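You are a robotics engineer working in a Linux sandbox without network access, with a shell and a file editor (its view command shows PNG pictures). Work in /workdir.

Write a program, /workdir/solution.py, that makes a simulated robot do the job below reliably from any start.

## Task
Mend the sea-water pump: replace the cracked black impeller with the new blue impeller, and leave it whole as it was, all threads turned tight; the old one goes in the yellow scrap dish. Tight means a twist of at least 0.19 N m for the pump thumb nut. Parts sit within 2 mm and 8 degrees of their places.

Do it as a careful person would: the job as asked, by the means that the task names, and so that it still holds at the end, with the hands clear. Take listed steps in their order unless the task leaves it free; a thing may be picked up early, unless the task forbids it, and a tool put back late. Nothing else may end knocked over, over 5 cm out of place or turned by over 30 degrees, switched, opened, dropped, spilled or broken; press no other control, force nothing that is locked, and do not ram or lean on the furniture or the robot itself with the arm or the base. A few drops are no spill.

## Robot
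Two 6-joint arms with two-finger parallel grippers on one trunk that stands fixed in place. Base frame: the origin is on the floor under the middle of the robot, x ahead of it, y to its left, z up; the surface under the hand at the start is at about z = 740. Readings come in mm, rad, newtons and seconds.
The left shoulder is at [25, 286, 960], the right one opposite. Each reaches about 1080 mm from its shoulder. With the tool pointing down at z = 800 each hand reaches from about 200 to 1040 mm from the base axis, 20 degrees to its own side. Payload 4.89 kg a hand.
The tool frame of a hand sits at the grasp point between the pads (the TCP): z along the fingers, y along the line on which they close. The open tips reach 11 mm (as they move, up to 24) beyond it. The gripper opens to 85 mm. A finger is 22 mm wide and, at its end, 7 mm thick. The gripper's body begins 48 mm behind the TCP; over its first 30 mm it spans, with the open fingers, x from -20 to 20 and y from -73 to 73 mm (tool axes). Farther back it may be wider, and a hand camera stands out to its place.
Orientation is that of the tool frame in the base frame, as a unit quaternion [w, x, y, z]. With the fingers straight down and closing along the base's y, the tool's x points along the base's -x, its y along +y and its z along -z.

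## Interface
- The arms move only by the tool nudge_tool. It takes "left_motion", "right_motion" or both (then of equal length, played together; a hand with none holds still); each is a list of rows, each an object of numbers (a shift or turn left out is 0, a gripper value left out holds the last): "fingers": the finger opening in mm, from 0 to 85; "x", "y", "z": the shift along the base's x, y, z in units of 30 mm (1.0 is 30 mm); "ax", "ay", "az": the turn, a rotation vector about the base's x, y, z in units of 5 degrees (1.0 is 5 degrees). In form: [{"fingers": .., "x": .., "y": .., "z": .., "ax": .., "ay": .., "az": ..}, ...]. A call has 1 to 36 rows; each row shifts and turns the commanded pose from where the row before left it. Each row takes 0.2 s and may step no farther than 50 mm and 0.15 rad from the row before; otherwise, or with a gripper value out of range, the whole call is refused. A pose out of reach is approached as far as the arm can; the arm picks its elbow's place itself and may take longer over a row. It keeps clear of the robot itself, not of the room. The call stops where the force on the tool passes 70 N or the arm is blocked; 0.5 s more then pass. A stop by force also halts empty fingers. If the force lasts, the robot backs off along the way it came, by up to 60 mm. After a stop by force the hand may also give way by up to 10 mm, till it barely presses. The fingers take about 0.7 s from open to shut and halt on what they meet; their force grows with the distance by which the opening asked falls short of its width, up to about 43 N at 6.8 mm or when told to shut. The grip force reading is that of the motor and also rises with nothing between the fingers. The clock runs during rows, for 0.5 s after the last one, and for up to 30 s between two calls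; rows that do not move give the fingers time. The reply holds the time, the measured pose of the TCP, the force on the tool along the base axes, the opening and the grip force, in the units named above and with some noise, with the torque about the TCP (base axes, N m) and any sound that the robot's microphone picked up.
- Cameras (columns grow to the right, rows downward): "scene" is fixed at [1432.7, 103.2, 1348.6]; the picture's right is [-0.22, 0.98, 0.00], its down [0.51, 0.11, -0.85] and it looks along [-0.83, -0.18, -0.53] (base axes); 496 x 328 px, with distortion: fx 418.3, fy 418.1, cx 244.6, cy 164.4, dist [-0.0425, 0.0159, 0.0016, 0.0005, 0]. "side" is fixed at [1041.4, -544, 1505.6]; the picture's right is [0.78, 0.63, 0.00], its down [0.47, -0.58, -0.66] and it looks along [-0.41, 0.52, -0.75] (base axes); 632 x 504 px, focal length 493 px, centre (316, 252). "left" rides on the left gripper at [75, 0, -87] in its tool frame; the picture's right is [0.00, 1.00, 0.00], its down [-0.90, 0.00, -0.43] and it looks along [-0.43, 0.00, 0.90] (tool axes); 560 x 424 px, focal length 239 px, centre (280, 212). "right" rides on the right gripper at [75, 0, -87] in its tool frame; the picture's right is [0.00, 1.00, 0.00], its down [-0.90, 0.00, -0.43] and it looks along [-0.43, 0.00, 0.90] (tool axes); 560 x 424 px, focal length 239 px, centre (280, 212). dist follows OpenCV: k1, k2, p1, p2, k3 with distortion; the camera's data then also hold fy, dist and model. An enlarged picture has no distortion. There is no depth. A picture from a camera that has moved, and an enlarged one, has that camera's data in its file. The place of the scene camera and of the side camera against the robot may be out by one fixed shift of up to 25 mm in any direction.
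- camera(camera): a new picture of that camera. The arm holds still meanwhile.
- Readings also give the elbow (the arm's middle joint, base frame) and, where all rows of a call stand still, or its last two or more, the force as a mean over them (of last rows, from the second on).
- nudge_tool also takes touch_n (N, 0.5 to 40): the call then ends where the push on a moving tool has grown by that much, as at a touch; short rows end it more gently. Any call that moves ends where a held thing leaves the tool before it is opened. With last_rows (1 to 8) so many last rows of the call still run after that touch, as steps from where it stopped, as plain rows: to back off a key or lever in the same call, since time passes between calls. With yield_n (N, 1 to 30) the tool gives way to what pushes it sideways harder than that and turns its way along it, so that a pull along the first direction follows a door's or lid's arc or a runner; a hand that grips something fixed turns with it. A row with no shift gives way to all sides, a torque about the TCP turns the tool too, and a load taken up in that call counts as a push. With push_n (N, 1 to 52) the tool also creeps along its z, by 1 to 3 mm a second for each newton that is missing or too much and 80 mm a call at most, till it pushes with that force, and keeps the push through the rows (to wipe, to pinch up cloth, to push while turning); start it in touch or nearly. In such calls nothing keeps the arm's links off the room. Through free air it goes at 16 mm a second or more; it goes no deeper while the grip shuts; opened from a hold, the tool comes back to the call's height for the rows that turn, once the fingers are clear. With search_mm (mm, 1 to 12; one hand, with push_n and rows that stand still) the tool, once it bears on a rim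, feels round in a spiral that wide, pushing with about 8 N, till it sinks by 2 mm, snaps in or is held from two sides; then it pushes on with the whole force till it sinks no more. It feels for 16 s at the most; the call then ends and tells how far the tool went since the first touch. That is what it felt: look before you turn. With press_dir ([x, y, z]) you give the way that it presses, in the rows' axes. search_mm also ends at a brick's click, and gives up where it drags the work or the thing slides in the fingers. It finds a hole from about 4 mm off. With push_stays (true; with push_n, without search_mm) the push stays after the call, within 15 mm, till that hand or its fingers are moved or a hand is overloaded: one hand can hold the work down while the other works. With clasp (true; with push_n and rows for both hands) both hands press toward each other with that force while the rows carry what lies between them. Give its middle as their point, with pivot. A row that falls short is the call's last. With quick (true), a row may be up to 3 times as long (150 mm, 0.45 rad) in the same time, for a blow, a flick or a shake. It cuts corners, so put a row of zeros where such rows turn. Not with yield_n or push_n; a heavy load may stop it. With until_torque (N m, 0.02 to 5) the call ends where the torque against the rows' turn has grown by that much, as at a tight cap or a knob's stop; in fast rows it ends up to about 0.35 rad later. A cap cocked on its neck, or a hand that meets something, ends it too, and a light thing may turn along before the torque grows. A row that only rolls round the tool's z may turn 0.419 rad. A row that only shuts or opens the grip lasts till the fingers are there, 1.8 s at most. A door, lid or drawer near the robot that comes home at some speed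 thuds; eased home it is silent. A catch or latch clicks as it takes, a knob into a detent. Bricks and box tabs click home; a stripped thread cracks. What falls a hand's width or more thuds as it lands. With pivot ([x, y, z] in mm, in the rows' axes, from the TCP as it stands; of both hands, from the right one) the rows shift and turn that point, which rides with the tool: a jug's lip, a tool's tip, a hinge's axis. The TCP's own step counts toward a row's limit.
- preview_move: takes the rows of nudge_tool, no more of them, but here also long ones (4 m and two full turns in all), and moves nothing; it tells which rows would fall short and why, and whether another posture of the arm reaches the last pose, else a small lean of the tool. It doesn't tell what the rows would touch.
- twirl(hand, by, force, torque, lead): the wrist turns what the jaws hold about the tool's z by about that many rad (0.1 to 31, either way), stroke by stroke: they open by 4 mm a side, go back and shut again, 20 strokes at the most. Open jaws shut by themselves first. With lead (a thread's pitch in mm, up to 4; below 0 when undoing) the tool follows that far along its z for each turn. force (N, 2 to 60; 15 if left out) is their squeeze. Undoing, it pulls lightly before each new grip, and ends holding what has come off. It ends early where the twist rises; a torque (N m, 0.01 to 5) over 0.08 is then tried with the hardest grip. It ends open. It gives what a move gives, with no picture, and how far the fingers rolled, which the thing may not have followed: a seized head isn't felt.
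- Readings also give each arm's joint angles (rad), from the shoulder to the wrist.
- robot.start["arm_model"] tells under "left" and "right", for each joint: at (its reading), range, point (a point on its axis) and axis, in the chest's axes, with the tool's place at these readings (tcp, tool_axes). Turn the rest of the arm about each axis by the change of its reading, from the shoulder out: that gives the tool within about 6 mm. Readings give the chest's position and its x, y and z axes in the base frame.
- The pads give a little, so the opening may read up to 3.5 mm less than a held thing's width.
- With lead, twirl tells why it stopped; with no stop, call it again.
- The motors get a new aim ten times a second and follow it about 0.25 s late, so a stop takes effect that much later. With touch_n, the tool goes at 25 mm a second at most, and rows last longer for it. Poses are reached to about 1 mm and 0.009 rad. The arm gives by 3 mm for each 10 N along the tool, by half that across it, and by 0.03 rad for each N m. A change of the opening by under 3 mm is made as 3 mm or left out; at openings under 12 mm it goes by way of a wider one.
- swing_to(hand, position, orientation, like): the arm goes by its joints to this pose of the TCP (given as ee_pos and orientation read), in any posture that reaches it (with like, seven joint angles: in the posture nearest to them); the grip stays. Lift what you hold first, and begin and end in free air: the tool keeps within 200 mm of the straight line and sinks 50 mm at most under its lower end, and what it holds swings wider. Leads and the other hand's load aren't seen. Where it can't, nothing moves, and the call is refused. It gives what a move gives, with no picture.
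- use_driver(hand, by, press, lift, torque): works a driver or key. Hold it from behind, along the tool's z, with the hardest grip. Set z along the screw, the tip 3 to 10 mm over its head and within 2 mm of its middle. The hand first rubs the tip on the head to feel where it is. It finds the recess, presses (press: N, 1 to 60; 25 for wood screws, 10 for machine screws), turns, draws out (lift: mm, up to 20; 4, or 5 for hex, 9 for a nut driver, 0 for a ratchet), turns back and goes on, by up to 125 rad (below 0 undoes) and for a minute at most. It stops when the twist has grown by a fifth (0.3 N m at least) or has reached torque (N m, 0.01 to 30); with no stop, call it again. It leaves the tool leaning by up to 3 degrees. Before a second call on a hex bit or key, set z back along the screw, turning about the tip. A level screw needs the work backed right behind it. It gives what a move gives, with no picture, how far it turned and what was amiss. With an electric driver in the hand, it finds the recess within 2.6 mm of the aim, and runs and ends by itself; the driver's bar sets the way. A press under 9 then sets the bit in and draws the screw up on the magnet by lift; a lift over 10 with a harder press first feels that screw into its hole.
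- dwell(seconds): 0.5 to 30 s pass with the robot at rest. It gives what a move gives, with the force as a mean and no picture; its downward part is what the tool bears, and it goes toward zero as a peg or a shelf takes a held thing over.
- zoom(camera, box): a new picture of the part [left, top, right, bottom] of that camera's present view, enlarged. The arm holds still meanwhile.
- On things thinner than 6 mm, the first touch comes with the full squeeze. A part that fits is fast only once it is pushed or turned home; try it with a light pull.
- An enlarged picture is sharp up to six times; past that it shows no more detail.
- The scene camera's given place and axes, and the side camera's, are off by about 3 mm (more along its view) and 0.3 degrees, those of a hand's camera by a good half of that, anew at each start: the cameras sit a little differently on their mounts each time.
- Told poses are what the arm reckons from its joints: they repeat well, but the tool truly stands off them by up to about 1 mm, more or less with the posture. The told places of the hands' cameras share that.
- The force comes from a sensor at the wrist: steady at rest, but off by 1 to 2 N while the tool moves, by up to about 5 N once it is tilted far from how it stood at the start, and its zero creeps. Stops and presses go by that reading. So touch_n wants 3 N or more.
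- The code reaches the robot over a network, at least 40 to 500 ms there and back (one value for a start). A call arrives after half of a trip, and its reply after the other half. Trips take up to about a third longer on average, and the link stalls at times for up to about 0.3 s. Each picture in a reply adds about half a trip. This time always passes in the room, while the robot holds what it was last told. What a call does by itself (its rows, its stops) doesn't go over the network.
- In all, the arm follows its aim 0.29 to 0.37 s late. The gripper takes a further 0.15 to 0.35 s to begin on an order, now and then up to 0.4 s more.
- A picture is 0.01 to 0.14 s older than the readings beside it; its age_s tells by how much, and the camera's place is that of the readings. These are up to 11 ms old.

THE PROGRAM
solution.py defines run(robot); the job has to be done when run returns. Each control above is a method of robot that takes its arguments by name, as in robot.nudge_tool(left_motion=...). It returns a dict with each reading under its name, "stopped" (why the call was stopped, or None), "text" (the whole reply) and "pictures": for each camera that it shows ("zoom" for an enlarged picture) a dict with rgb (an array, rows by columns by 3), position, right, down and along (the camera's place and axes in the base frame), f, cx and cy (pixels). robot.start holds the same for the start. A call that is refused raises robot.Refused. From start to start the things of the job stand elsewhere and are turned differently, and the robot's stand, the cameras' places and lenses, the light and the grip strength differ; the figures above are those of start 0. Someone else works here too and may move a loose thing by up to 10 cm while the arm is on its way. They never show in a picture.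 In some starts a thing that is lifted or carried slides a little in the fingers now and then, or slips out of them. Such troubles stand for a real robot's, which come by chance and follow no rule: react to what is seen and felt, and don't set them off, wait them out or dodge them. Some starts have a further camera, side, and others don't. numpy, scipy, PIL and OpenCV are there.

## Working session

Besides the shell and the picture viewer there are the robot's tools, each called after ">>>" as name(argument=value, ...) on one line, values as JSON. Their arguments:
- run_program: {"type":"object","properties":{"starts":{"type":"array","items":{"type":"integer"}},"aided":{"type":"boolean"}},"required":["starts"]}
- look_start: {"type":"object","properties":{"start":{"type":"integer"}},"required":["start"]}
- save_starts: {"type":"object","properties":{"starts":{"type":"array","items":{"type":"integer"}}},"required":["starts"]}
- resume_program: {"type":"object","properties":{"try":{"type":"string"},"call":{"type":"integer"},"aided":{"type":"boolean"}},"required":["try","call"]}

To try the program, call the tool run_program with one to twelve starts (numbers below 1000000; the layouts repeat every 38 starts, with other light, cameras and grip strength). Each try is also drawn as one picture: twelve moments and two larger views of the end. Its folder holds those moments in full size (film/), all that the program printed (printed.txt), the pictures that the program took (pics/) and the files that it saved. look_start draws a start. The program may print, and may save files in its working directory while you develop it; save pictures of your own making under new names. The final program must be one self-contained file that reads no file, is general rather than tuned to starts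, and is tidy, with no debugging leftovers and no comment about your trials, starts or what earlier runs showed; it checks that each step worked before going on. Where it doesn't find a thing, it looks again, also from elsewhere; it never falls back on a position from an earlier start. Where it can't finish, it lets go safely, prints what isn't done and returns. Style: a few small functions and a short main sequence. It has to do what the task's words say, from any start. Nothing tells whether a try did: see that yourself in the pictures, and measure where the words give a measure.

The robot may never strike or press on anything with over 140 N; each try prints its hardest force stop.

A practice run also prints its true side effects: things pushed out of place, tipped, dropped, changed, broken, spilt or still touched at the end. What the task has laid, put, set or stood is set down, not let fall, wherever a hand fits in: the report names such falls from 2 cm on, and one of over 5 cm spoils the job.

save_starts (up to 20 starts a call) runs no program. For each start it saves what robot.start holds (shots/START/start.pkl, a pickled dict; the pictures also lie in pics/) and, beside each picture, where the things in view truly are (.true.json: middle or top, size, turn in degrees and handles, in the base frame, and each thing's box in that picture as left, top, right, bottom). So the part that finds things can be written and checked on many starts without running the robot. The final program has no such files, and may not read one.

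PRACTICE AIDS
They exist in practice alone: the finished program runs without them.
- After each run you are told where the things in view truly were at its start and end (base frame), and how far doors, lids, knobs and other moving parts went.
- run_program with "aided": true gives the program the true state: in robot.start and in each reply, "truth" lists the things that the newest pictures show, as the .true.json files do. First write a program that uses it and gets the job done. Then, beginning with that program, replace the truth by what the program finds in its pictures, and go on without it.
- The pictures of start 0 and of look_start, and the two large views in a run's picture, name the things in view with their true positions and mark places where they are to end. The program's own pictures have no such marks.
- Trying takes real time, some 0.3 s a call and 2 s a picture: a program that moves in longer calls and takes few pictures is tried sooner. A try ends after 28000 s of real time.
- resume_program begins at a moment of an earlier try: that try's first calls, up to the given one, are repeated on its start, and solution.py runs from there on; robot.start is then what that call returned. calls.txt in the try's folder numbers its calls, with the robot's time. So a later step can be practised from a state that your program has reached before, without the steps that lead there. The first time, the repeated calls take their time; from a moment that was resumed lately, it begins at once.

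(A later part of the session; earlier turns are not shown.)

>>> run_program(starts=[0,1,12,5,6,7], aided=true)

```text
start 0: the program ran to its end; ended at 874 s after 413 calls; force stops 0; side effects: none; picture: runs/019_start0/film.png
truly, at the start (base frame, mm): new blue impeller middle [637.0, 30.0, 760.0], turned 3.0 degrees; pump chamber middle [795.0, -104.0, 808.0], turned 180.0 degrees; pump cover middle [795.0, -104.0, 830.0], turned 180.0 degrees; pump thumb nut middle [795.0, -134.0, 833.0], turned 180.0 degrees; pump thumb nut middle [829.0, -76.0, 833.0], turned 180.0 degrees; pump thumb nut middle [761.0, -76.0, 833.0], turned 180.0 degrees; yellow scrap dish inside top [495.0, -90.0, 753.0], turned 180.0 degrees; pump leaflet middle [833.0, -377.0, 873.0], turned 179.0 degrees; yellow scrap dish middle [495.0, -90.0, 761.0], turned 180.0 degrees; pump pedestal middle [795.0, -95.0, 793.0], turned 180.0 degrees
truly, at the end (base frame, mm): new blue impeller middle [796.0, -95.0, 806.0], turned 120.0 degrees; pump chamber middle [796.0, -104.0, 808.0], turned 180.0 degrees; pump cover middle [796.0, -104.0, 830.0], turned 180.0 degrees; pump thumb nut middle [796.0, -134.0, 833.0], turned 83.0 degrees; pump thumb nut middle [830.0, -75.0, 833.0], turned 74.0 degrees; pump thumb nut middle [763.0, -75.0, 833.0], turned 74.0 degrees; cracked black impeller middle [497.0, -88.0, 764.0], turned 60.0 degrees; yellow scrap dish inside top [496.0, -90.0, 753.0], turned 180.0 degrees; yellow scrap dish middle [496.0, -90.0, 761.0], turned 180.0 degrees
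The pump is mended.

start 1: the program ran to its end; ended at 332 s after 144 calls; force stops 0; side effects: none; picture: runs/019_start1/film.png
truly, at the start (base frame, mm): new blue impeller middle [608.0, 174.0, 760.0], turned -136.0 degrees; pump chamber middle [795.0, 46.0, 808.0], turned 180.0 degrees; pump cover middle [795.0, 46.0, 830.0], turned 180.0 degrees; pump thumb nut middle [795.0, 16.0, 833.0], turned 180.0 degrees; pump thumb nut middle [829.0, 74.0, 833.0], turned 180.0 degrees; pump thumb nut middle [761.0, 74.0, 833.0], turned 180.0 degrees; yellow scrap dish inside top [495.0, 60.0, 753.0], turned 180.0 degrees; pump leaflet middle [760.0, -224.0, 873.0], turned -175.0 degrees
truly, at the end (base frame, mm): new blue impeller middle [608.0, 174.0, 760.0], turned -136.0 degrees; pump chamber middle [795.0, 45.0, 808.0], turned -180.0 degrees; pump cover middle [629.0, 78.0, 758.0], turned 180.0 degrees; pump thumb nut middle [720.0, 169.0, 756.0], turned 118.0 degrees; pump thumb nut middle [814.0, 192.0, 756.0], turned 115.0 degrees; pump thumb nut middle [767.0, 181.0, 756.0], turned 115.0 degrees; cracked black impeller middle [795.0, 55.0, 806.0], turned 180.0 degrees; yellow scrap dish inside top [495.0, 60.0, 753.0], turned 180.0 degrees; yellow scrap dish middle [495.0, 60.0, 761.0], turned 180.0 degrees; pump pedestal middle [795.0, 55.0, 793.0], turned 180.0 degrees; pump kit board middle [795.0, 80.0, 744.0], turned 180.0 degrees
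Trouble: there is no room to lay down the chamber.
Trouble: there is no room to lay down the chamber.
Trouble: there is no room to lay down the chamber.
Trouble: there is no room to lay down the chamber.
Trouble: there is no room to lay down the chamber.
Trouble: there is no room to lay down the chamber.
Not done: take off the chamber, scrap the old impeller, put on the new impeller, put on the chamber, put on the cover, put on the thumb nut, put on the thumb nut, put on the thumb nut, tighten the thumb nut, tighten the thumb nut, tighten the thumb nut, put the pump back, see that the old impeller is in the dish.

start 12: the program ran to its end; ended at 354 s after 167 calls; force stops 0; side effects: none; picture: runs/019_start12/film.png
truly, at the start (base frame, mm): new blue impeller middle [741.0, 81.0, 760.0], turned -25.0 degrees; pump chamber middle [895.0, -104.0, 808.0], turned 180.0 degrees; pump cover middle [895.0, -104.0, 830.0], turned 180.0 degrees; pump thumb nut middle [895.0, -134.0, 833.0], turned 180.0 degrees; pump thumb nut middle [929.0, -76.0, 833.0], turned 180.0 degrees; pump thumb nut middle [861.0, -76.0, 833.0], turned 180.0 degrees; yellow scrap dish inside top [595.0, -90.0, 753.0], turned 180.0 degrees; yellow scrap dish middle [595.0, -90.0, 761.0], turned 180.0 degrees; pump leaflet middle [835.0, -374.0, 873.0], turned -176.0 degrees
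truly, at the end (base frame, mm): new blue impeller middle [741.0, 81.0, 760.0], turned -25.0 degrees; pump chamber middle [856.0, -106.0, 808.0], turned 180.0 degrees; pump cover middle [663.0, 19.0, 758.0], turned 179.0 degrees; pump thumb nut middle [768.0, 29.0, 756.0], turned 88.0 degrees; pump thumb nut middle [734.0, -7.0, 756.0], turned 84.0 degrees; pump thumb nut middle [817.0, 20.0, 756.0], turned 86.0 degrees; cracked black impeller middle [856.0, -97.0, 806.0], turned 180.0 degrees; yellow scrap dish inside top [595.0, -90.0, 753.0], turned 180.0 degrees; yellow scrap dish middle [595.0, -90.0, 761.0], turned 180.0 degrees; pump pedestal middle [856.0, -97.0, 793.0], turned 179.0 degrees
Trouble: there is no room to lay down the chamber.
Trouble: there is no room to lay down the chamber.
Trouble: there is no room to lay down the chamber.
Trouble: there is no room to lay down the chamber.
Trouble: there is no room to lay down the chamber.
Trouble: there is no room to lay down the chamber.
Not done: take off the chamber, scrap the old impeller, put on the new impeller, put on the chamber, put on the cover, put on the thumb nut, put on the thumb nut, put on the thumb nut, tighten the thumb nut, tighten the thumb nut, tighten the thumb nut, put the pump back, see that the old impeller is in the dish.

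start 5: the program ran to its end; ended at 468 s after 245 calls; force stops 0; side effects: none; picture: runs/019_start5/film.png
truly, at the start (base frame, mm): new blue impeller middle [701.0, 66.0, 760.0], turned -169.0 degrees; pump chamber middle [845.0, -4.0, 808.0], turned 180.0 degrees; pump cover middle [845.0, -4.0, 830.0], turned 180.0 degrees; pump thumb nut middle [845.0, -34.0, 833.0], turned 180.0 degrees; pump thumb nut middle [879.0, 24.0, 833.0], turned 180.0 degrees; pump thumb nut middle [811.0, 24.0, 833.0], turned 180.0 degrees; yellow scrap dish inside top [545.0, 10.0, 753.0], turned 180.0 degrees; yellow scrap dish middle [545.0, 10.0, 761.0], turned 180.0 degrees
truly, at the end (base frame, mm): new blue impeller middle [654.0, 43.0, 760.0], turned -174.0 degrees; pump chamber middle [669.0, -26.0, 762.0], turned -179.0 degrees; pump cover middle [632.0, 119.0, 758.0], turned 180.0 degrees; pump thumb nut middle [751.0, 125.0, 756.0], turned 124.0 degrees; pump thumb nut middle [848.0, 145.0, 756.0], turned 117.0 degrees; pump thumb nut middle [801.0, 134.0, 756.0], turned 120.0 degrees; cracked black impeller middle [544.0, 11.0, 764.0], turned -60.0 degrees; yellow scrap dish inside top [545.0, 10.0, 753.0], turned 180.0 degrees; yellow scrap dish middle [545.0, 10.0, 761.0], turned 180.0 degrees
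Trouble: the new impeller has slid in the fingers.
Trouble: the fingers do not go round the new impeller.
Trouble: the fingers do not go round the new impeller.
Trouble: the fingers do not go round the new impeller.
Trouble: the fingers do not go round the new impeller.
Trouble: the fingers do not go round the new impeller.
Not done: put on the new impeller, put on the chamber, put on the cover, put on the thumb nut, put on the thumb nut, put on the thumb nut, tighten the thumb nut, tighten the thumb nut, tighten the thumb nut, put the pump back, see that the old impeller is in the dish.

start 6: the program ran to its end; ended at 741 s after 405 calls; force stops 0; side effects: none; picture: runs/019_start6/film.png
truly, at the start (base frame, mm): new blue impeller middle [657.0, 74.0, 760.0], turned 127.0 degrees; pump chamber middle [795.0, -4.0, 808.0], turned 180.0 degrees; pump cover middle [795.0, -4.0, 830.0], turned 180.0 degrees; pump thumb nut middle [795.0, -34.0, 833.0], turned 180.0 degrees; pump thumb nut middle [829.0, 24.0, 833.0], turned 180.0 degrees; pump thumb nut middle [761.0, 24.0, 833.0], turned 180.0 degrees; yellow scrap dish inside top [495.0, 10.0, 753.0], turned 180.0 degrees; pump leaflet middle [760.0, -277.0, 873.0], turned 175.0 degrees; pump pedestal middle [795.0, 5.0, 793.0], turned 180.0 degrees
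truly, at the end (base frame, mm): new blue impeller middle [794.0, 6.0, 806.0], turned 60.0 degrees; pump chamber middle [794.0, -3.0, 808.0], turned 180.0 degrees; pump cover middle [794.0, -3.0, 830.0], turned 180.0 degrees; pump thumb nut middle [794.0, -33.0, 833.0], turned 110.0 degrees; pump thumb nut middle [828.0, 25.0, 833.0], turned 75.0 degrees; pump thumb nut middle [798.0, 112.0, 756.0], turned 1.0 degrees; cracked black impeller middle [494.0, 12.0, 764.0], turned -60.0 degrees; yellow scrap dish inside top [495.0, 11.0, 753.0], turned 180.0 degrees; yellow scrap dish middle [495.0, 11.0, 761.0], turned 180.0 degrees; pump pedestal middle [794.0, 6.0, 793.0], turned 180.0 degrees; pump kit board middle [795.0, 31.0, 744.0], turned 180.0 degrees
Trouble: the chamber has slid in the fingers.
Trouble: a part slipped out of the fingers.
Trouble: the fingers do not go round the thumb nut.
Trouble: the fingers do not go round the thumb nut.
Trouble: the fingers do not go round the thumb nut.
Trouble: the fingers do not go round the thumb nut.
Trouble: the fingers do not go round the thumb nut.
Not done: put on the thumb nut, tighten the thumb nut, tighten the thumb nut, tighten the thumb nut, put the pump back, see that the old impeller is in the dish.

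start 7: the program ran to its end; ended at 948 s after 494 calls; force stops 0; side effects: none; picture: runs/019_start7/film.png
truly, at the start (base frame, mm): new blue impeller middle [627.0, -48.0, 760.0], turned -76.0 degrees; pump chamber middle [795.0, -154.0, 808.0], turned 180.0 degrees; pump cover middle [795.0, -154.0, 830.0], turned 180.0 degrees; pump thumb nut middle [795.0, -184.0, 833.0], turned 180.0 degrees; pump thumb nut middle [829.0, -126.0, 833.0], turned 180.0 degrees; pump thumb nut middle [761.0, -126.0, 833.0], turned 180.0 degrees; yellow scrap dish inside top [495.0, -140.0, 753.0], turned 180.0 degrees; pump leaflet middle [821.0, -417.0, 873.0], turned -176.0 degrees; yellow scrap dish middle [495.0, -140.0, 761.0], turned 180.0 degrees; pump pedestal middle [795.0, -145.0, 793.0], turned 180.0 degrees; pump kit board middle [795.0, -120.0, 744.0], turned 180.0 degrees
truly, at the end (base frame, mm): new blue impeller middle [795.0, -146.0, 806.0], turned 0.0 degrees; pump chamber middle [795.0, -155.0, 808.0], turned -180.0 degrees; pump cover middle [796.0, -155.0, 830.0], turned -180.0 degrees; pump thumb nut middle [795.0, -185.0, 833.0], turned 86.0 degrees; pump thumb nut middle [829.0, -126.0, 833.0], turned 75.0 degrees; pump thumb nut middle [762.0, -126.0, 833.0], turned 81.0 degrees; cracked black impeller middle [496.0, -141.0, 764.0], turned 120.0 degrees; yellow scrap dish inside top [495.0, -140.0, 753.0], turned 180.0 degrees; yellow scrap dish middle [495.0, -140.0, 761.0], turned 180.0 degrees
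Trouble: the new impeller has slid in the fingers.
Trouble: the new impeller has slid in the fingers.
Trouble: the new impeller has slid in the fingers.
Trouble: the new impeller has slid in the fingers.
Trouble: the new impeller is no longer in the fingers.
The pump is mended.
```

```bash
cd /workdir; cat > lg.sh <<'E'
# usage: lg.sh RUN FROM TO [grep -v pattern]
awk -v a=$2 -v b=$3 '$1>=a && $1<=b' runs/$1/log.txt | grep -vE "${4:-@@@}" | sed 's/  */ /g' | cut -c1-170
E
grep -n "Trouble" runs/019_start{5,6,7}/log.txt | cut -c1-120; n=$(grep -m1 "> put_on thumb nut2" runs/019_start0/log.txt | awk '{print $1}'); sh lg.sh 019_start0 $n $((n+45)) 'match|find'
```

```text
runs/019_start5/log.txt:464: 196  397.9  Trouble: the new impeller has slid in the fingers.
runs/019_start5/log.txt:498: 214  422.9  Trouble: the fingers do not go round the new impeller.
runs/019_start5/log.txt:515: 221  432.9  Trouble: the fingers do not go round the new impeller.
runs/019_start5/log.txt:532: 228  442.9  Trouble: the fingers do not go round the new impeller.
runs/019_start5/log.txt:549: 235  452.9  Trouble: the fingers do not go round the new impeller.
runs/019_start5/log.txt:566: 242  462.9  Trouble: the fingers do not go round the new impeller.
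runs/019_start6/log.txt:512: 213  410.7  Trouble: the chamber has slid in the fingers.
runs/019_start6/log.txt:842: 350  670.4  Trouble: a part slipped out of the fingers.
runs/019_start6/log.txt:876: 374  694.8  Trouble: the fingers do not go round the thumb nut.
runs/019_start6/log.txt:893: 381  704.8  Trouble: the fingers do not go round the thumb nut.
runs/019_start6/log.txt:910: 388  714.9  Trouble: the fingers do not go round the thumb nut.
runs/019_start6/log.txt:927: 395  725.3  Trouble: the fingers do not go round the thumb nut.
runs/019_start6/log.txt:944: 402  735.5  Trouble: the fingers do not go round the thumb nut.
runs/019_start7/log.txt:448: 188  385.2  Trouble: the new impeller has slid in the fingers.
runs/019_start7/log.txt:502: 209  415.3  Trouble: the new impeller has slid in the fingers.
runs/019_start7/log.txt:552: 228  443.9  Trouble: the new impeller has slid in the fingers.
runs/019_start7/log.txt:613: 251  476.8  Trouble: the new impeller has slid in the fingers.
runs/019_start7/log.txt:624: 255  485.2  Trouble: the new impeller is no longer in the fingers.
 238 491.0 < lift_off_seat 0.28 
 238 491.0 < put_on None 
 238 491.0 > attempt put_on thumb nut2
 238 491.0 > put_on thumb nut2
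 238 491.0 > lift_off_seat thumb nut2
 238 491.0 < lift_off_seat None 
 238 491.0 > pick_up thumb nut2
 238 491.0 > lift_off_seat thumb nut2
 238 491.0 < lift_off_seat None 
 239 494.7 . r 5 [85] [713.9, 62.6, 889.6] y0.1 F[-0.1, 0.1, 0.3] T0.01 w85.3 g0.0 
 240 494.7 > grasp thumb nut2 <694.7 61.6 749.0 y-7.0>
 241 497.0 . r 1 [35] [694.2, 62.1, 889.5] y-6.7 F[0.0, 0.4, 0.3] T0.0 w35.3 g0.1 
 242 498.3 . r 2 [35] [693.6, 62.5, 806.4] y-6.7 F[-0.2, -0.2, 0.7] T0.01 w35.3 g0.0 
 243 500.6 . r 7 {'touch_n': 6} [695.5, 60.7, 776.0] y-7.1 F[-0.3, 0.1, 0.2] T0.03 w35.3 g0.0 
 244 502.9 . r 1 [17] [695.5, 60.7, 776.2] y-7.1 F[-0.1, 0.1, 0.5] T0.03 w24.8 g42.2 
 244 502.9 < grasp None 
 245 504.8 . r 5 [695.3, 60.7, 889.7] y-7.1 F[0.1, 0.0, -0.5] T0.01 w24.8 g41.7 
 245 504.8 < pick_up None held <-0.8 0.0 -27.2 y0.1 t0.2>
 245 504.8 > install
 246 507.1 . r 7 [816.9, -95.7, 890.3] y-0.3 F[0.5, 0.5, 0.1] T0.01 w24.8 g42.6 
 246 507.1 TRUE pump thumb nut (816, -97, 871, 92, 1)
 247 507.1 TRUE pump thumb nut (722, 22, 756, 87, 0)
 248 509.1 . r 2 [831.1, -75.6, 889.5] y14.8 F[-0.4, -0.6, 0.1] T0.02 w24.8 g41.8 
 248 509.1 TRUE pump thumb nut (830, -77, 870, 107, 0)
 248 509.1 TRUE pump thumb nut (768, 31, 756, 77, 0)
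 249 510.2 . r 1 [831.1, -75.9, 875.7] y14.7 F[-0.2, 0.1, 0.0] T0.01 w24.8 g41.6 
 249 510.2 TRUE pump thumb nut (830, -77, 856, 107, 0)
 249 510.2 > check_hold
 250 510.2 fit <830.3 -76.1 848.5 y14.8 t0.2> (<830.2 -76.0 848.7 y14.9 t0.5> 0.80) [-0.12 0.14 0.19 -0. -0.33 0.13]
 250 510.2 < check_hold None held <-0.9 0.2 -27.0 y0.2 t0.5>
 251 511.7 . r 1 [831.2, -75.8, 870.4] y14.7 F[-0.1, 0.1, 0.6] T0.01 w24.8 g42.0 
 251 511.7 TRUE pump thumb nut (830, -77, 851, 107, 0)
 252 512.8 . r 1 [831.0, -74.6, 867.4] y14.7 F[0.1, -0.9, 0.5] T0.03 w24.8 g41.7 
 252 512.8 TRUE pump thumb nut (830, -76, 848, 107, 0)
 252 512.8 > lower <829.7 -74.6 831.2 y15.1> 3 4
 253 514.6 . r 6 {'touch_n': 4} [830.8, -74.4, 859.2] y14.7 F[-0.7, 0.5, 1.0] T0.03 w24.8 g41.9 STOP the force on the tool changed by as much 
 253 514.6 TRUE pump thumb nut (829, -76, 839, 107, 0)
 253 514.6 < lower 0.99 
 253 514.6 > screw_on <829.7 -74.6 826.0 y15.1>
 254 518.1 . r 9 [31] [831.4, -74.3, 858.5] y-145.2 F[0.4, -0.1, -0.1] T0.01 w31.5 g0.1 
 254 518.1 TRUE pump thumb nut (722, 22, 756, 87, 0)
 254 518.1 TRUE pump thumb nut (829, -76, 839, -50, 0)
 254 518.1 TRUE pump thumb nut (768, 31, 756, 77, 0)
 255 522.0 . r 15 [830.5, -74.5, 858.8] y175.1 F[0.3, -0.3, -0.1] T0.02 w31.5 g0.1 
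 256 526.9 . r 15 [22] {'until_torque': 0.13} [830.4, -74.3, 858.0] y-145.1 F[0.2, 2.4, 0.4] T0.04 w23.9 g21.3 
 256 526.9 TRUE pump thumb nut (830, -76, 838, -10, 0)
 257 528.2 . r 1 [31] [830.6, -75.0, 859.1] y-145.1 F[0.0, -0.1, 0.1] T0.02 w31.5 g0.0 
 258 532.0 . r 15 [829.9, -74.4, 858.9] y175.2 F[0.3, -0.1, 0.4] T0.01 w31.5 g0.0 
 259 536.9 . r 15 [22] {'until_torque': 0.13} [830.0, -74.5, 858.1] y-145.3 F[-2.9, 1.6, 0.1] T0.03 w24.8 g20.7 
 259 536.9 TRUE pump thumb nut (830, -76, 837, 30, 0)
 260 538.4 . r 1 [31] [830.3, -74.7, 858.6] y-145.1 F[-0.5, -0.2, 0.5] T0.01 w30.9 g0.2 
 261 542.2 . r 15 [830.3, -74.5, 858.8] y175.0 F[-0.3, -0.3, -0.3] T0.01 w30.9 g0.1 
 262 546.8 . r 15 [22] {'until_torque': 0.13} [828.9, -75.2, 858.1] y-145.2 F[-5.7, -2.1, 0.0] T0.04 w24.4 g18.5 
 262 546.8 TRUE pump thumb nut (830, -76, 836, 78, 0)
 263 548.7 . r 1 [31] [828.9, -75.1, 858.2] y-145.4 F[0.2, -0.1, -0.2] T0.01 w31.5 g0.0 
 264 552.5 . r 15 [830.2, -74.8, 858.7] y174.8 F[-0.4, -0.1, 0.0] T0.01 w31.5 g0.0 
 265 556.6 . r 15 [22] {'until_torque': 0.13} [829.2, -74.8, 858.0] y-145.4 F[-2.4, -1.9, 0.4] T0.04 w24.4 g20.7 
 265 556.6 TRUE pump thumb nut (830, -76, 835, 112, 0)
 266 558.1 . r 1 [31] [830.2, -74.8, 859.0] y-145.0 F[0.0, -0.2, 0.1] T0.01 w31.5 g0.0 
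 266 558.1 TRUE pump thumb nut (722, 22, 756, 87, 0)
 267 562.0 . r 15 [830.5, -74.8, 859.1] y174.8 F[0.1, -0.1, 0.4] T0.02 w31.5 g0.0 
 268 566.2 . r 15 [22] {'until_torque': 0.13} [829.9, -74.4, 858.4] y-145.1 F[-0.6, 2.9, 0.5] T0.04 w24.8 g20.3 
 268 566.2 TRUE pump thumb nut (830, -76, 835, 152, 0)
 268 566.2 TRUE pump thumb nut (768, 31, 756, 77, 0)
 269 568.1 . r 1 [31] [830.2, -74.3, 859.0] y-145.2 F[-0.1, 0.5, 0.1] T0.0 w31.3 g0.1 
 270 572.0 . r 15 [830.6, -74.6, 858.8] y175.1 F[-0.5, -0.2, 0.1] T0.01 w31.3 g0.0 
 271 576.9 . r 15 [22] {'until_torque': 0.13} [829.4, -74.7, 858.1] y-145.3 F[-3.3, -1.6, 0.5] T0.04 w23.9 g20.0 
 271 576.9 TRUE pump thumb nut (830, -76, 834, -161, 0)
 272 578.3 . r 1 [31] [830.4, -74.7, 859.0] y-144.8 F[-0.2, -0.3, 0.3] T0.01 w31.5 g0.1 
 273 582.2 . r 15 [830.1, -74.6, 858.9] y175.0 F[0.0, 0.7, 0.3] T0.02 w31.5 g0.0 
 274 585.0 . r 15 [22] {'until_torque': 0.13} [829.7, -74.2, 858.5] y41.9 F[3.0, 2.2, 0.0] T-0.08 w24.8 g21.2 STOP the torque grew by the amount asked; the 
 274 585.0 TRUE pump thumb nut (830, -76, 833, 73, 0)
 275 586.7 . r 1 [31] [828.9, -75.5, 858.7] y42.6 F[0.0, 0.4, 0.4] T0.01 w31.3 g0.0 
 276 588.0 . r 2 [828.6, -75.4, 890.2] y42.6 F[-0.1, -0.1, 0.0] T0.0 w31.3 g0.1 
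 276 588.0 < screw_on None 
 276 588.0 < install None 
 276 588.0 > lift_off_seat thumb nut2
 277 590.0 . r 6 [85] [814.9, -95.3, 889.9] y0.7 F[0.1, 0.4, -0.1] T0.01 w85.3 g0.0 
 279 590.0 < lift_off_seat 0.52 
 279 590.0 < put_on None 
 279 590.0 > attempt put_on thumb nut1
 279 590.0 > put_on thumb nut1
 279 590.0 > lift_off_seat thumb nut1
 279 590.0 < lift_off_seat None 
 279 590.0 > pick_up thumb nut1
 279 590.0 > lift_off_seat thumb nut1
 279 590.0 < lift_off_seat None 
 280 592.8 . r 4 [85] [740.7, 21.9, 890.0] y0.8 F[0.2, -0.8, 0.1] T0.03 w85.3 g0.0 
 281 592.8 > grasp thumb nut1 <722.7 22.4 749.0 y-5.6>
 282 595.0 . r 1 [35] [721.2, 21.4, 890.3] y-5.3 F[0.3, -0.2, 0.4] T0.01 w34.9 g0.1 
 283 596.3 . r 2 [35] [721.9, 21.7, 806.2] y-5.3 F[0.1, 0.7, 0.2] T0.03 w34.4 g0.1 
```

```bash
cd /workdir && for r in 0 7; do n=$(grep -m1 "> tighten" runs/019_start$r/log.txt | awk '{print $1}'); sh lg.sh 019_start$r $n $((n+70)) 'match|find|1 \[31\]|go_round|lift_off' | grep -E 'until|TRUE|tighten'; done
```

```text
 361 793.0 > attempt tighten thumb nut0
 361 793.0 > tighten thumb nut0
 368 807.7 . r 20 {'until_torque': 0.3} [762.3, -74.2, 854.9] y-30.9 F[0.1, -0.4, 0.6] T-0.24 w23.9 g42.6 STOP the torque grew by the amount asked; the 
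 368 807.7 TRUE pump thumb nut (763, -75, 833, 75, 0)
 372 814.6 . r 20 {'until_torque': 0.3} [763.0, -74.1, 855.1] y-1.8 F[-0.3, 0.1, 0.4] T-0.26 w23.9 g43.1 STOP the torque grew by the amount asked; the 
 377 819.9 < tighten None 
 377 819.9 > attempt tighten thumb nut1
 377 819.9 > tighten thumb nut1
 384 833.6 . r 20 {'until_torque': 0.3} [796.0, -133.2, 854.9] y101.3 F[-0.7, 0.2, 0.4] T-0.19 w24.4 g42.7 STOP the torque grew by the amount asked; the 
 384 833.6 TRUE pump thumb nut (796, -134, 833, 88, 0)
 388 839.4 . r 20 {'until_torque': 0.3} [796.3, -133.5, 854.7] y123.0 F[-0.7, 0.8, 0.0] T-0.09 w24.4 g43.3 STOP the torque grew by the amount asked; the 
 388 839.4 TRUE pump thumb nut (796, -134, 833, 83, 0)
 393 844.2 < tighten None 
 393 844.2 > attempt tighten thumb nut2
 393 844.2 > tighten thumb nut2
 400 856.0 . r 20 {'until_torque': 0.3} [830.4, -73.1, 855.6] y58.2 F[-0.9, 1.0, 0.3] T-0.22 w23.9 g42.5 STOP the torque grew by the amount asked; the 
 404 862.1 . r 20 {'until_torque': 0.3} [829.5, -74.5, 854.4] y58.2 F[-1.0, 0.2, 0.3] T-0.24 w23.9 g42.7 STOP the torque grew by the amount asked; the 
 409 866.5 < tighten None 
 442 872.8 > attempt tighten thumb nut0
 442 872.8 > tighten thumb nut0
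 449 887.7 . r 20 {'until_torque': 0.3} [761.7, -125.9, 855.2] y-47.6 F[-0.6, -0.4, 0.6] T-0.2 w23.9 g46.8 STOP the torque grew by the amount asked; the 
 449 887.7 TRUE pump thumb nut (762, -126, 833, 88, 0)
 453 893.5 . r 20 {'until_torque': 0.3} [761.9, -125.7, 855.3] y-0.8 F[-0.1, -0.5, -0.5] T-0.11 w24.8 g46.5 STOP the torque grew by the amount asked; the 
 453 893.5 TRUE pump thumb nut (762, -126, 833, 81, 0)
 458 897.8 < tighten None 
 458 897.8 > attempt tighten thumb nut1
 458 897.8 > tighten thumb nut1
 465 912.2 . r 20 {'until_torque': 0.3} [795.4, -184.8, 855.4] y75.4 F[0.2, -0.4, -0.2] T-0.24 w23.9 g46.6 STOP the torque grew by the amount asked; the 
 465 912.2 TRUE pump thumb nut (795, -185, 833, 91, 0)
 469 917.7 . r 20 {'until_torque': 0.3} [795.8, -184.6, 855.5] y122.4 F[0.5, -0.3, -0.1] T-0.17 w24.8 g46.6 STOP the torque grew by the amount asked; the 
 469 917.7 TRUE pump thumb nut (795, -185, 833, 86, 0)
 474 922.3 < tighten None 
 474 922.3 > attempt tighten thumb nut2
 474 922.3 > tighten thumb nut2
 481 931.8 . r 20 {'until_torque': 0.3} [829.1, -125.5, 854.9] y59.0 F[-0.9, 0.1, 0.1] T-0.19 w23.9 g47.6 STOP the torque grew by the amount asked; the 
 485 937.1 . r 20 {'until_torque': 0.3} [828.8, -126.5, 855.0] y59.7 F[-0.8, 0.5, -0.5] T-0.23 w23.9 g46.9 STOP the torque grew by the amount asked; the 
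 490 941.7 < tighten None 
```

```bash
cd /workdir && sh lg.sh 019_start5 180 221 'match pump|find_pump|lift_off'; echo; sh lg.sh 019_start6 200 214 'match pump|find_pump|lift_off'; echo; sh lg.sh 019_start6 340 375 'match pump|find_pump|lift_off'
```

```text
 180 379.2 . l 4 [85] [562.9, 11.1, 890.3] y-0.1 F[-0.7, 0.5, -0.1] T0.0 w84.7 g0.0 
 181 379.2 match scrap dish r 20 (<543.4 13.9 749.0 y-0.2> 0.80) 0.4s
 181 379.2 < find <543.4 13.9 749.0 y-0.2> 
 182 379.2 match old impeller r 32 (<543.1 12.5 753.0 y0.1> 0.75) 0.2s
 182 379.2 < in_dish True 
 182 379.2 < scrap None 
 182 379.2 > attempt put_on new impeller
 182 379.2 > put_on new impeller
 182 379.2 > pick_up new impeller
 182 379.2 > find new impeller None (749.00 761.00 740.00)
 183 381.9 . l 5 [85] [699.2, 39.5, 1030.4] y0.0 F[-0.6, -0.3, -0.8] T-0.01 w84.7 g0.0 
 184 381.9 match new impeller r 261 (<699.2 67.8 749.0 y11.8> 0.40) 0.7s
 185 384.2 . l 4 [85] [718.6, 68.3, 891.1] y0.0 F[-0.6, -0.4, 0.1] T0.0 w84.7 g0.1 
 186 384.2 match new impeller r 20 (<699.7 67.5 749.0 y10.7> 0.98) 0.6s
 186 384.2 < find <699.7 67.5 749.0 y10.7> 
 186 384.2 > grasp new impeller <699.7 67.5 749.0 y-109.3>
 187 386.4 . l 3 [52] [698.8, 67.2, 890.1] y-19.5 F[-0.7, 0.2, -0.5] T-0.01 w51.9 g0.2 
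 188 387.5 . l 2 [52] [699.0, 67.0, 807.3] y-19.5 F[-0.8, 0.1, 0.0] T0.02 w51.9 g0.1 
 188 387.5 TRUE new blue impeller (690, 61, 760, -170, 0)
 189 389.6 . l 7 {'touch_n': 6} [700.5, 67.1, 777.5] y-19.5 F[-0.7, -0.4, -0.1] T0.01 w51.9 g0.1 
 189 389.6 TRUE new blue impeller (654, 43, 760, -174, 0)
 190 390.9 . l 1 [39] [700.4, 67.1, 777.3] y-19.5 F[-0.5, -0.1, -0.1] T0.01 w38.7 g0.2 
 190 390.9 < grasp None 
 191 392.5 . l 5 [700.3, 67.4, 890.0] y-19.5 F[-0.5, -0.3, -0.2] T-0.02 w38.7 g0.0 
 191 392.5 < pick_up None held <-0.7 -0.0 -28.3 y-89.8 t0.2>
 191 392.5 > install
 191 392.5 > find pump <829.6 8.8 749.0 y0.2> (749.00)
 192 394.4 . l 6 [850.6, 9.2, 889.8] y-0.2 F[-0.9, -0.1, 0.6] T0.0 w38.7 g0.1 
 193 394.4 < find <829.5 8.6 749.0 y0.3> 
 194 396.8 . l 6 [831.3, 8.1, 890.2] y-90.2 F[0.4, -0.1, -0.5] T-0.01 w38.7 g0.0 
 195 397.9 . l 2 [830.6, 7.6, 857.8] y-90.2 F[-0.2, 0.3, 0.7] T0.01 w38.7 g0.0 
 195 397.9 > check_hold
 196 397.9 fit <830.6 8.4 829.5 y-180.0 t0.2> (<830.4 8.9 829.6 y180.0 t0.5> 0.11) [-0.2 0.56 0.07 0.2 0.31 -0.03]
 196 397.9 Trouble: the new impeller has slid in the fingers.
 197 399.1 . l 2 [830.9, 7.9, 890.0] y-90.2 F[-0.5, -0.3, -0.7] T-0.01 w38.7 g0.1 
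 197 399.1 > lay_aside
 197 399.1 > free_spot new impeller
 198 401.6 . l 9 [700.3, 38.3, 1030.2] y-0.2 F[0.6, 0.6, -1.1] T0.0 w38.7 g0.0 
 199 401.6 < free_spot <697.5 98.6 749.0 y0.3> 
 199 401.6 > set_down <697.5 98.6 749.0 y0.3>
 200 403.8 . l 6 [699.2, 98.2, 890.2] y-30.1 F[0.0, -0.1, -0.4] T0.0 w38.7 g0.1 
 201 405.0 . l 3 [699.0, 97.8, 812.8] y-30.1 F[-0.7, 0.3, 0.4] T0.0 w38.7 g0.0 
 202 406.7 . l 5 {'touch_n': 5} [699.9, 97.7, 787.8] y-30.1 F[-0.4, 0.0, 0.3] T0.02 w38.7 g0.0 
 202 406.7 > lower <697.5 98.6 749.0 y-119.7> 0 4
 203 408.4 . l 5 {'touch_n': 4} [699.4, 97.9, 777.7] y-30.1 F[0.2, 0.2, 0.7] T0.01 w38.7 g0.2 
 203 408.4 < lower 0.40 
 204 409.9 . l 1 [52] [699.4, 97.9, 777.7] y-30.1 F[0.5, 0.1, 0.4] T0.01 w51.9 g0.1 
 205 411.8 . l 6 [699.2, 97.9, 890.5] y-30.1 F[-0.1, -0.6, -0.8] T-0.02 w51.9 g0.0 
 205 411.8 < set_down None 
 205 411.8 > put_on new impeller
 205 411.8 > pick_up new impeller
 205 411.8 > find new impeller <697.5 98.6 749.0 y-119.7> (749.00 761.00 740.00)
 206 413.3 . l 4 [85] [718.5, 98.2, 890.3] y-0.1 F[-0.6, 0.2, -0.3] T0.0 w84.7 g0.2 
 207 413.3 match new impeller r 20 (None 0.00) 0.5s
 208 415.5 . l 4 [85] [700.7, 38.2, 1031.2] y-0.2 F[0.6, 0.4, -0.9] T0.0 w84.7 g0.1 
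 209 415.5 match new impeller r 261 (<652.9 43.6 749.0 y5.6> 0.52) 0.6s
 210 417.7 . l 4 [85] [673.8, 42.8, 890.4] y-0.2 F[-0.1, -0.6, 0.6] T0.0 w84.7 g0.0 
 211 417.7 match new impeller r 20 (<653.0 43.9 749.0 y5.5> 0.99) 0.5s
 211 417.7 < find <653.0 43.9 749.0 y-114.5> 
 211 417.7 > grasp new impeller <653.0 43.9 749.0 y-114.5>
 212 419.9 . l 4 [52] [653.7, 43.5, 890.7] y-24.7 F[-0.2, 0.0, -0.5] T-0.01 w51.9 g0.0 
 213 421.0 . l 2 [52] [654.2, 43.2, 807.4] y-24.6 F[-0.9, 0.1, 0.2] T-0.01 w51.9 g0.0 
 214 422.9 . l 7 {'touch_n': 6} [653.5, 44.1, 789.8] y-24.6 F[-0.6, -0.3, 0.9] T0.0 w51.9 g0.1 STOP the force on the tool changed by as much 
 214 422.9 Trouble: the fingers do not go round the new impeller.
 215 424.2 . l 1 [59.9] [653.4, 44.2, 789.8] y-24.6 F[-0.2, 0.2, 0.1] T0.0 w60.1 g0.1 
 216 426.1 . l 6 [652.8, 44.2, 890.5] y-24.6 F[-0.7, -0.3, -0.1] T-0.02 w60.1 g0.1 
 216 426.1 > put_on new impeller
 216 426.1 > pick_up new impeller
 216 426.1 > find new impeller <653.0 43.9 749.0 y-114.5> (749.00 761.00 740.00)
 217 427.6 . l 4 [85] [672.6, 43.7, 889.5] y-0.2 F[-0.8, 0.5, -0.1] T0.0 w84.7 g0.0 
 218 427.6 match new impeller r 20 (<652.9 43.8 749.0 y5.5> 0.98) 0.6s
 218 427.6 < find <652.9 43.8 749.0 y-114.5> 
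 218 427.6 > grasp new impeller <652.9 43.8 749.0 y-114.5>
 219 429.9 . l 4 [52] [653.0, 43.9, 889.7] y-24.8 F[-0.2, 0.2, -0.1] T0.01 w51.9 g0.1 
 220 431.0 . l 2 [52] [652.3, 43.6, 807.5] y-24.7 F[-0.7, 0.5, 0.2] T0.01 w51.9 g0.0 
 221 432.9 . l 7 {'touch_n': 6} [652.8, 44.0, 789.6] y-24.8 F[-0.9, 0.1, 0.7] T-0.03 w51.9 g0.1 STOP the force on the tool changed by as much 
 221 432.9 Trouble: the fingers do not go round the new impeller.

 200 395.6 < find <794.8 6.2 749.0 y-0.0> 
 201 395.6 match new impeller r 6 (<794.0 6.1 795.8 y-0.2> 0.98) 0.4s
 201 395.6 < put_on None 
 201 395.6 > attempt put_on chamber
 201 395.6 > put_on chamber
 201 395.6 > pick_up chamber
 201 395.6 > find chamber <623.8 -10.5 749.0 y-0.0> (749.00 761.00 740.00)
 202 398.0 . l 4 [85] [643.4, -10.4, 891.7] y0.1 F[0.0, -0.4, 0.0] T-0.01 w85.3 g0.0 
 203 398.0 match chamber r 20 (<623.7 -10.8 749.0 y0.1> 0.72) 0.9s
 203 398.0 < find <623.7 -10.8 749.0 y0.1> 
 203 398.0 > grasp chamber <623.7 -10.8 749.0 y0.1>
 204 399.9 . l 1 [85] [623.9, -20.2, 890.8] y0.1 F[0.1, -0.4, -0.1] T-0.01 w85.3 g0.0 
 205 401.0 . l 2 [85] [623.8, -20.2, 804.9] y0.1 F[0.3, -0.6, 0.1] T0.0 w85.3 g0.1 
 206 403.1 . l 7 {'touch_n': 6} [623.6, -20.2, 773.8] y0.1 F[-0.1, -0.4, 0.1] T-0.01 w85.3 g0.1 
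 207 404.5 . l 1 [60] [623.6, -20.4, 773.9] y0.1 F[0.3, -2.7, 0.2] T0.01 w75.6 g37.7 
 207 404.5 < grasp None 
 208 406.2 . l 5 [623.8, -19.8, 890.8] y0.1 F[-0.2, -0.1, -5.2] T-0.03 w75.6 g38.1 
 208 406.2 TRUE pump chamber (624, -20, 879, -180, 0)
 208 406.2 < pick_up None held <0.0 9.4 -24.9 y-0.1 t0.1>
 208 406.2 > install
 208 406.2 > find pump <794.8 6.2 749.0 y-0.0> (749.00)
 209 408.3 . l 7 [815.0, 6.7, 890.0] y0.0 F[-0.4, -1.0, -4.7] T-0.02 w75.6 g38.0 
 209 408.3 TRUE pump chamber (815, 7, 874, 180, 1)
 210 408.3 < find <794.5 6.4 749.0 y0.1> 
 211 409.8 . l 2 [794.4, -2.2, 890.1] y0.1 F[0.2, -0.5, -4.6] T-0.03 w75.6 g37.9 
 211 409.8 TRUE pump chamber (794, -2, 875, -180, 1)
 212 410.7 . l 1 [794.8, -2.4, 874.4] y0.1 F[-0.3, -0.4, -4.9] T0.0 w75.6 g37.9 
 212 410.7 TRUE pump chamber (795, -2, 859, -180, 1)
 212 410.7 > check_hold
 213 410.7 fit <794.9 7.0 849.5 y0.1> (<794.6 6.9 848.2 y0.3 t0.7> 0.19) [-0.32 -0.09 -1.29 -0.12 0.73 0.29]
 213 410.7 Trouble: the chamber has slid in the fingers.
 214 411.8 . l 1 [794.9, -2.5, 889.5] y0.1 F[0.2, -0.4, -4.8] T-0.03 w75.6 g37.5 
 214 411.8 TRUE pump chamber (795, -2, 874, -180, 1)
 214 411.8 > lay_aside
 214 411.8 > set_down <624.0 -11.6 749.0 y0.0>

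 340 659.3 . l 4 [85] [814.2, 5.9, 890.1] y0.2 F[0.0, -1.0, -0.4] T-0.01 w85.3 g0.1 
 341 659.3 < find <794.6 7.5 749.0 y-0.1> 
 342 659.3 match thumb nut r 6 (<794.3 -32.4 825.8 y2.6> 0.92) 0.2s
 342 659.3 < put_on None 
 342 659.3 > attempt put_on thumb nut0
 342 659.3 > put_on thumb nut0
 342 659.3 > pick_up thumb nut0
 342 659.3 > find thumb nut <765.5 132.2 749.0 y-4.6> (749.00 761.00 740.00)
 343 661.3 . l 3 [85] [784.9, 132.1, 890.1] y0.2 F[0.4, -0.7, 0.2] T0.0 w85.3 g0.0 
 344 661.3 match thumb nut r 20 (<765.2 133.1 749.0 y10.5> 0.87) 0.2s
 344 661.3 < find <765.2 133.1 749.0 y-4.5> 
 344 661.3 > grasp thumb nut0 <765.2 133.1 749.0 y-4.5>
 345 663.2 . l 1 [35] [765.2, 133.3, 890.2] y-4.2 F[0.3, -0.4, -0.3] T-0.01 w35.3 g0.0 
 346 664.3 . l 2 [35] [764.5, 132.9, 806.8] y-4.2 F[0.3, -0.4, 0.2] T0.01 w35.3 g0.1 
 347 666.4 . l 7 {'touch_n': 6} [766.1, 133.2, 776.2] y-4.2 F[0.3, -0.8, 0.0] T0.02 w35.3 g0.2 
 348 667.9 . l 1 [17] [766.1, 133.1, 776.2] y-4.2 F[0.4, -0.8, 0.0] T0.01 w24.8 g29.2 
 348 667.9 < grasp None 
 349 669.6 . l 5 [766.5, 133.1, 890.4] y-4.2 F[0.6, -0.7, -0.8] T-0.03 w25.6 g0.3 
 349 669.6 TRUE pump thumb nut (764, 133, 868, 131, 10)
 349 669.6 < pick_up None held <-0.9 0.0 -27.2 y-0.2>
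 349 669.6 > install
 349 669.6 > find pump <794.6 7.5 749.0 y-0.1> (749.00)
 350 670.4 . l 5 [773.9, 114.6, 889.9] y-3.7 F[0.3, -0.3, -0.1] T0.0 w16.0 g0.1 STOP the held thing left the tool; the comman ['heard: thud']
 350 670.4 TRUE pump thumb nut (798, 112, 756, 1, 180)
 350 670.4 Trouble: a part slipped out of the fingers.
 351 671.7 . l 1 [35] [774.1, 114.2, 889.9] y-3.7 F[0.3, -0.4, -0.3] T0.0 w34.9 g0.1 
 351 671.7 > put_on thumb nut0
 351 671.7 > pick_up thumb nut0
 351 671.7 > find thumb nut <773.0 114.7 749.0 y-3.9> (749.00 761.00 740.00)
 352 673.5 . l 1 [85] [793.3, 114.9, 889.9] y-0.2 F[0.1, -0.5, -0.2] T-0.02 w84.8 g0.1 
 353 673.5 match thumb nut r 20 (<792.8 113.1 761.0 y3.6> 0.35) 0.2s
 354 675.4 . l 5 [85] [664.2, 37.2, 1030.2] y-0.2 F[0.4, -0.5, -0.5] T-0.02 w84.8 g0.1 
 355 675.4 match thumb nut r 261 (<672.7 -220.6 740.0 y-2.8> 0.37) 0.5s
 356 677.6 . l 4 [85] [504.1, 7.1, 1029.9] y-0.2 F[0.8, -0.2, -0.3] T0.0 w84.8 g0.0 
 357 677.6 match thumb nut r 261 (<673.8 -253.3 761.0 y4.0> 0.27) 0.5s
 358 679.9 . l 5 [85] [664.3, 77.2, 920.2] y-0.3 F[0.2, -0.8, 0.1] T-0.01 w84.8 g0.0 
 359 679.9 match thumb nut r 151 (<774.5 -9.9 749.0 y-0.0> 0.33) 0.2s
 360 681.8 . l 4 [85] [794.0, -10.4, 889.8] y-0.3 F[0.4, -0.7, 0.1] T-0.01 w84.8 g0.1 
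 361 681.8 match thumb nut r 20 (<787.9 -23.7 749.0 y-5.2> 0.16) 0.2s
 362 683.4 . l 3 [85] [664.4, 7.0, 920.2] y-0.2 F[0.4, -0.9, -0.5] T0.0 w84.8 g0.1 
 363 683.4 match thumb nut r 151 (<765.7 6.7 761.0 y7.9> 0.32) 0.2s
 364 685.1 . l 3 [85] [785.9, 6.5, 890.1] y-0.3 F[0.1, -0.2, -0.1] T-0.02 w84.8 g0.1 
 365 685.1 match thumb nut r 20 (None 0.00) 0.2s
 366 686.7 . l 3 [85] [754.2, 97.7, 920.4] y-0.2 F[0.1, -0.5, -0.2] T0.0 w84.8 g0.0 
 367 686.7 match thumb nut r 151 (<788.5 112.1 761.0 y-3.0> 0.35) 0.3s
 368 688.2 . l 2 [85] [809.0, 112.3, 890.4] y-0.3 F[0.3, -0.4, 0.0] T0.0 w84.8 g0.1 
 369 688.2 match thumb nut r 20 (<798.8 113.2 740.0 y3.5> 0.44) 0.2s
 370 689.5 . l 1 [85] [818.4, 113.4, 889.8] y-0.3 F[-0.1, -0.4, 0.1] T-0.01 w84.8 g0.1 
 371 689.5 match thumb nut r 20 (<798.7 113.2 740.0 y3.5> 0.51) 0.2s
 371 689.5 < find <798.7 113.2 740.0 y3.5> 
 371 689.5 > grasp thumb nut0 <798.7 113.2 740.0 y3.5>
 372 691.4 . l 1 [35] [798.4, 112.8, 890.3] y3.2 F[-0.1, -0.5, -0.3] T-0.01 w35.3 g0.1 
 373 692.7 . l 3 [35] [798.1, 112.5, 797.6] y3.1 F[0.4, -0.9, 0.4] T0.01 w35.3 g0.0 
 374 694.8 . l 7 {'touch_n': 6} [800.0, 113.8, 772.7] y3.6 F[-0.1, -0.5, 0.9] T0.01 w35.3 g0.1 STOP the force on the tool changed by as much 
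 374 694.8 Trouble: the fingers do not go round the thumb nut.
 375 696.0 . l 1 [43.3] [800.0, 113.8, 772.7] y3.6 F[0.4, -0.6, 0.1] T0.01 w43.3 g0.0 
```

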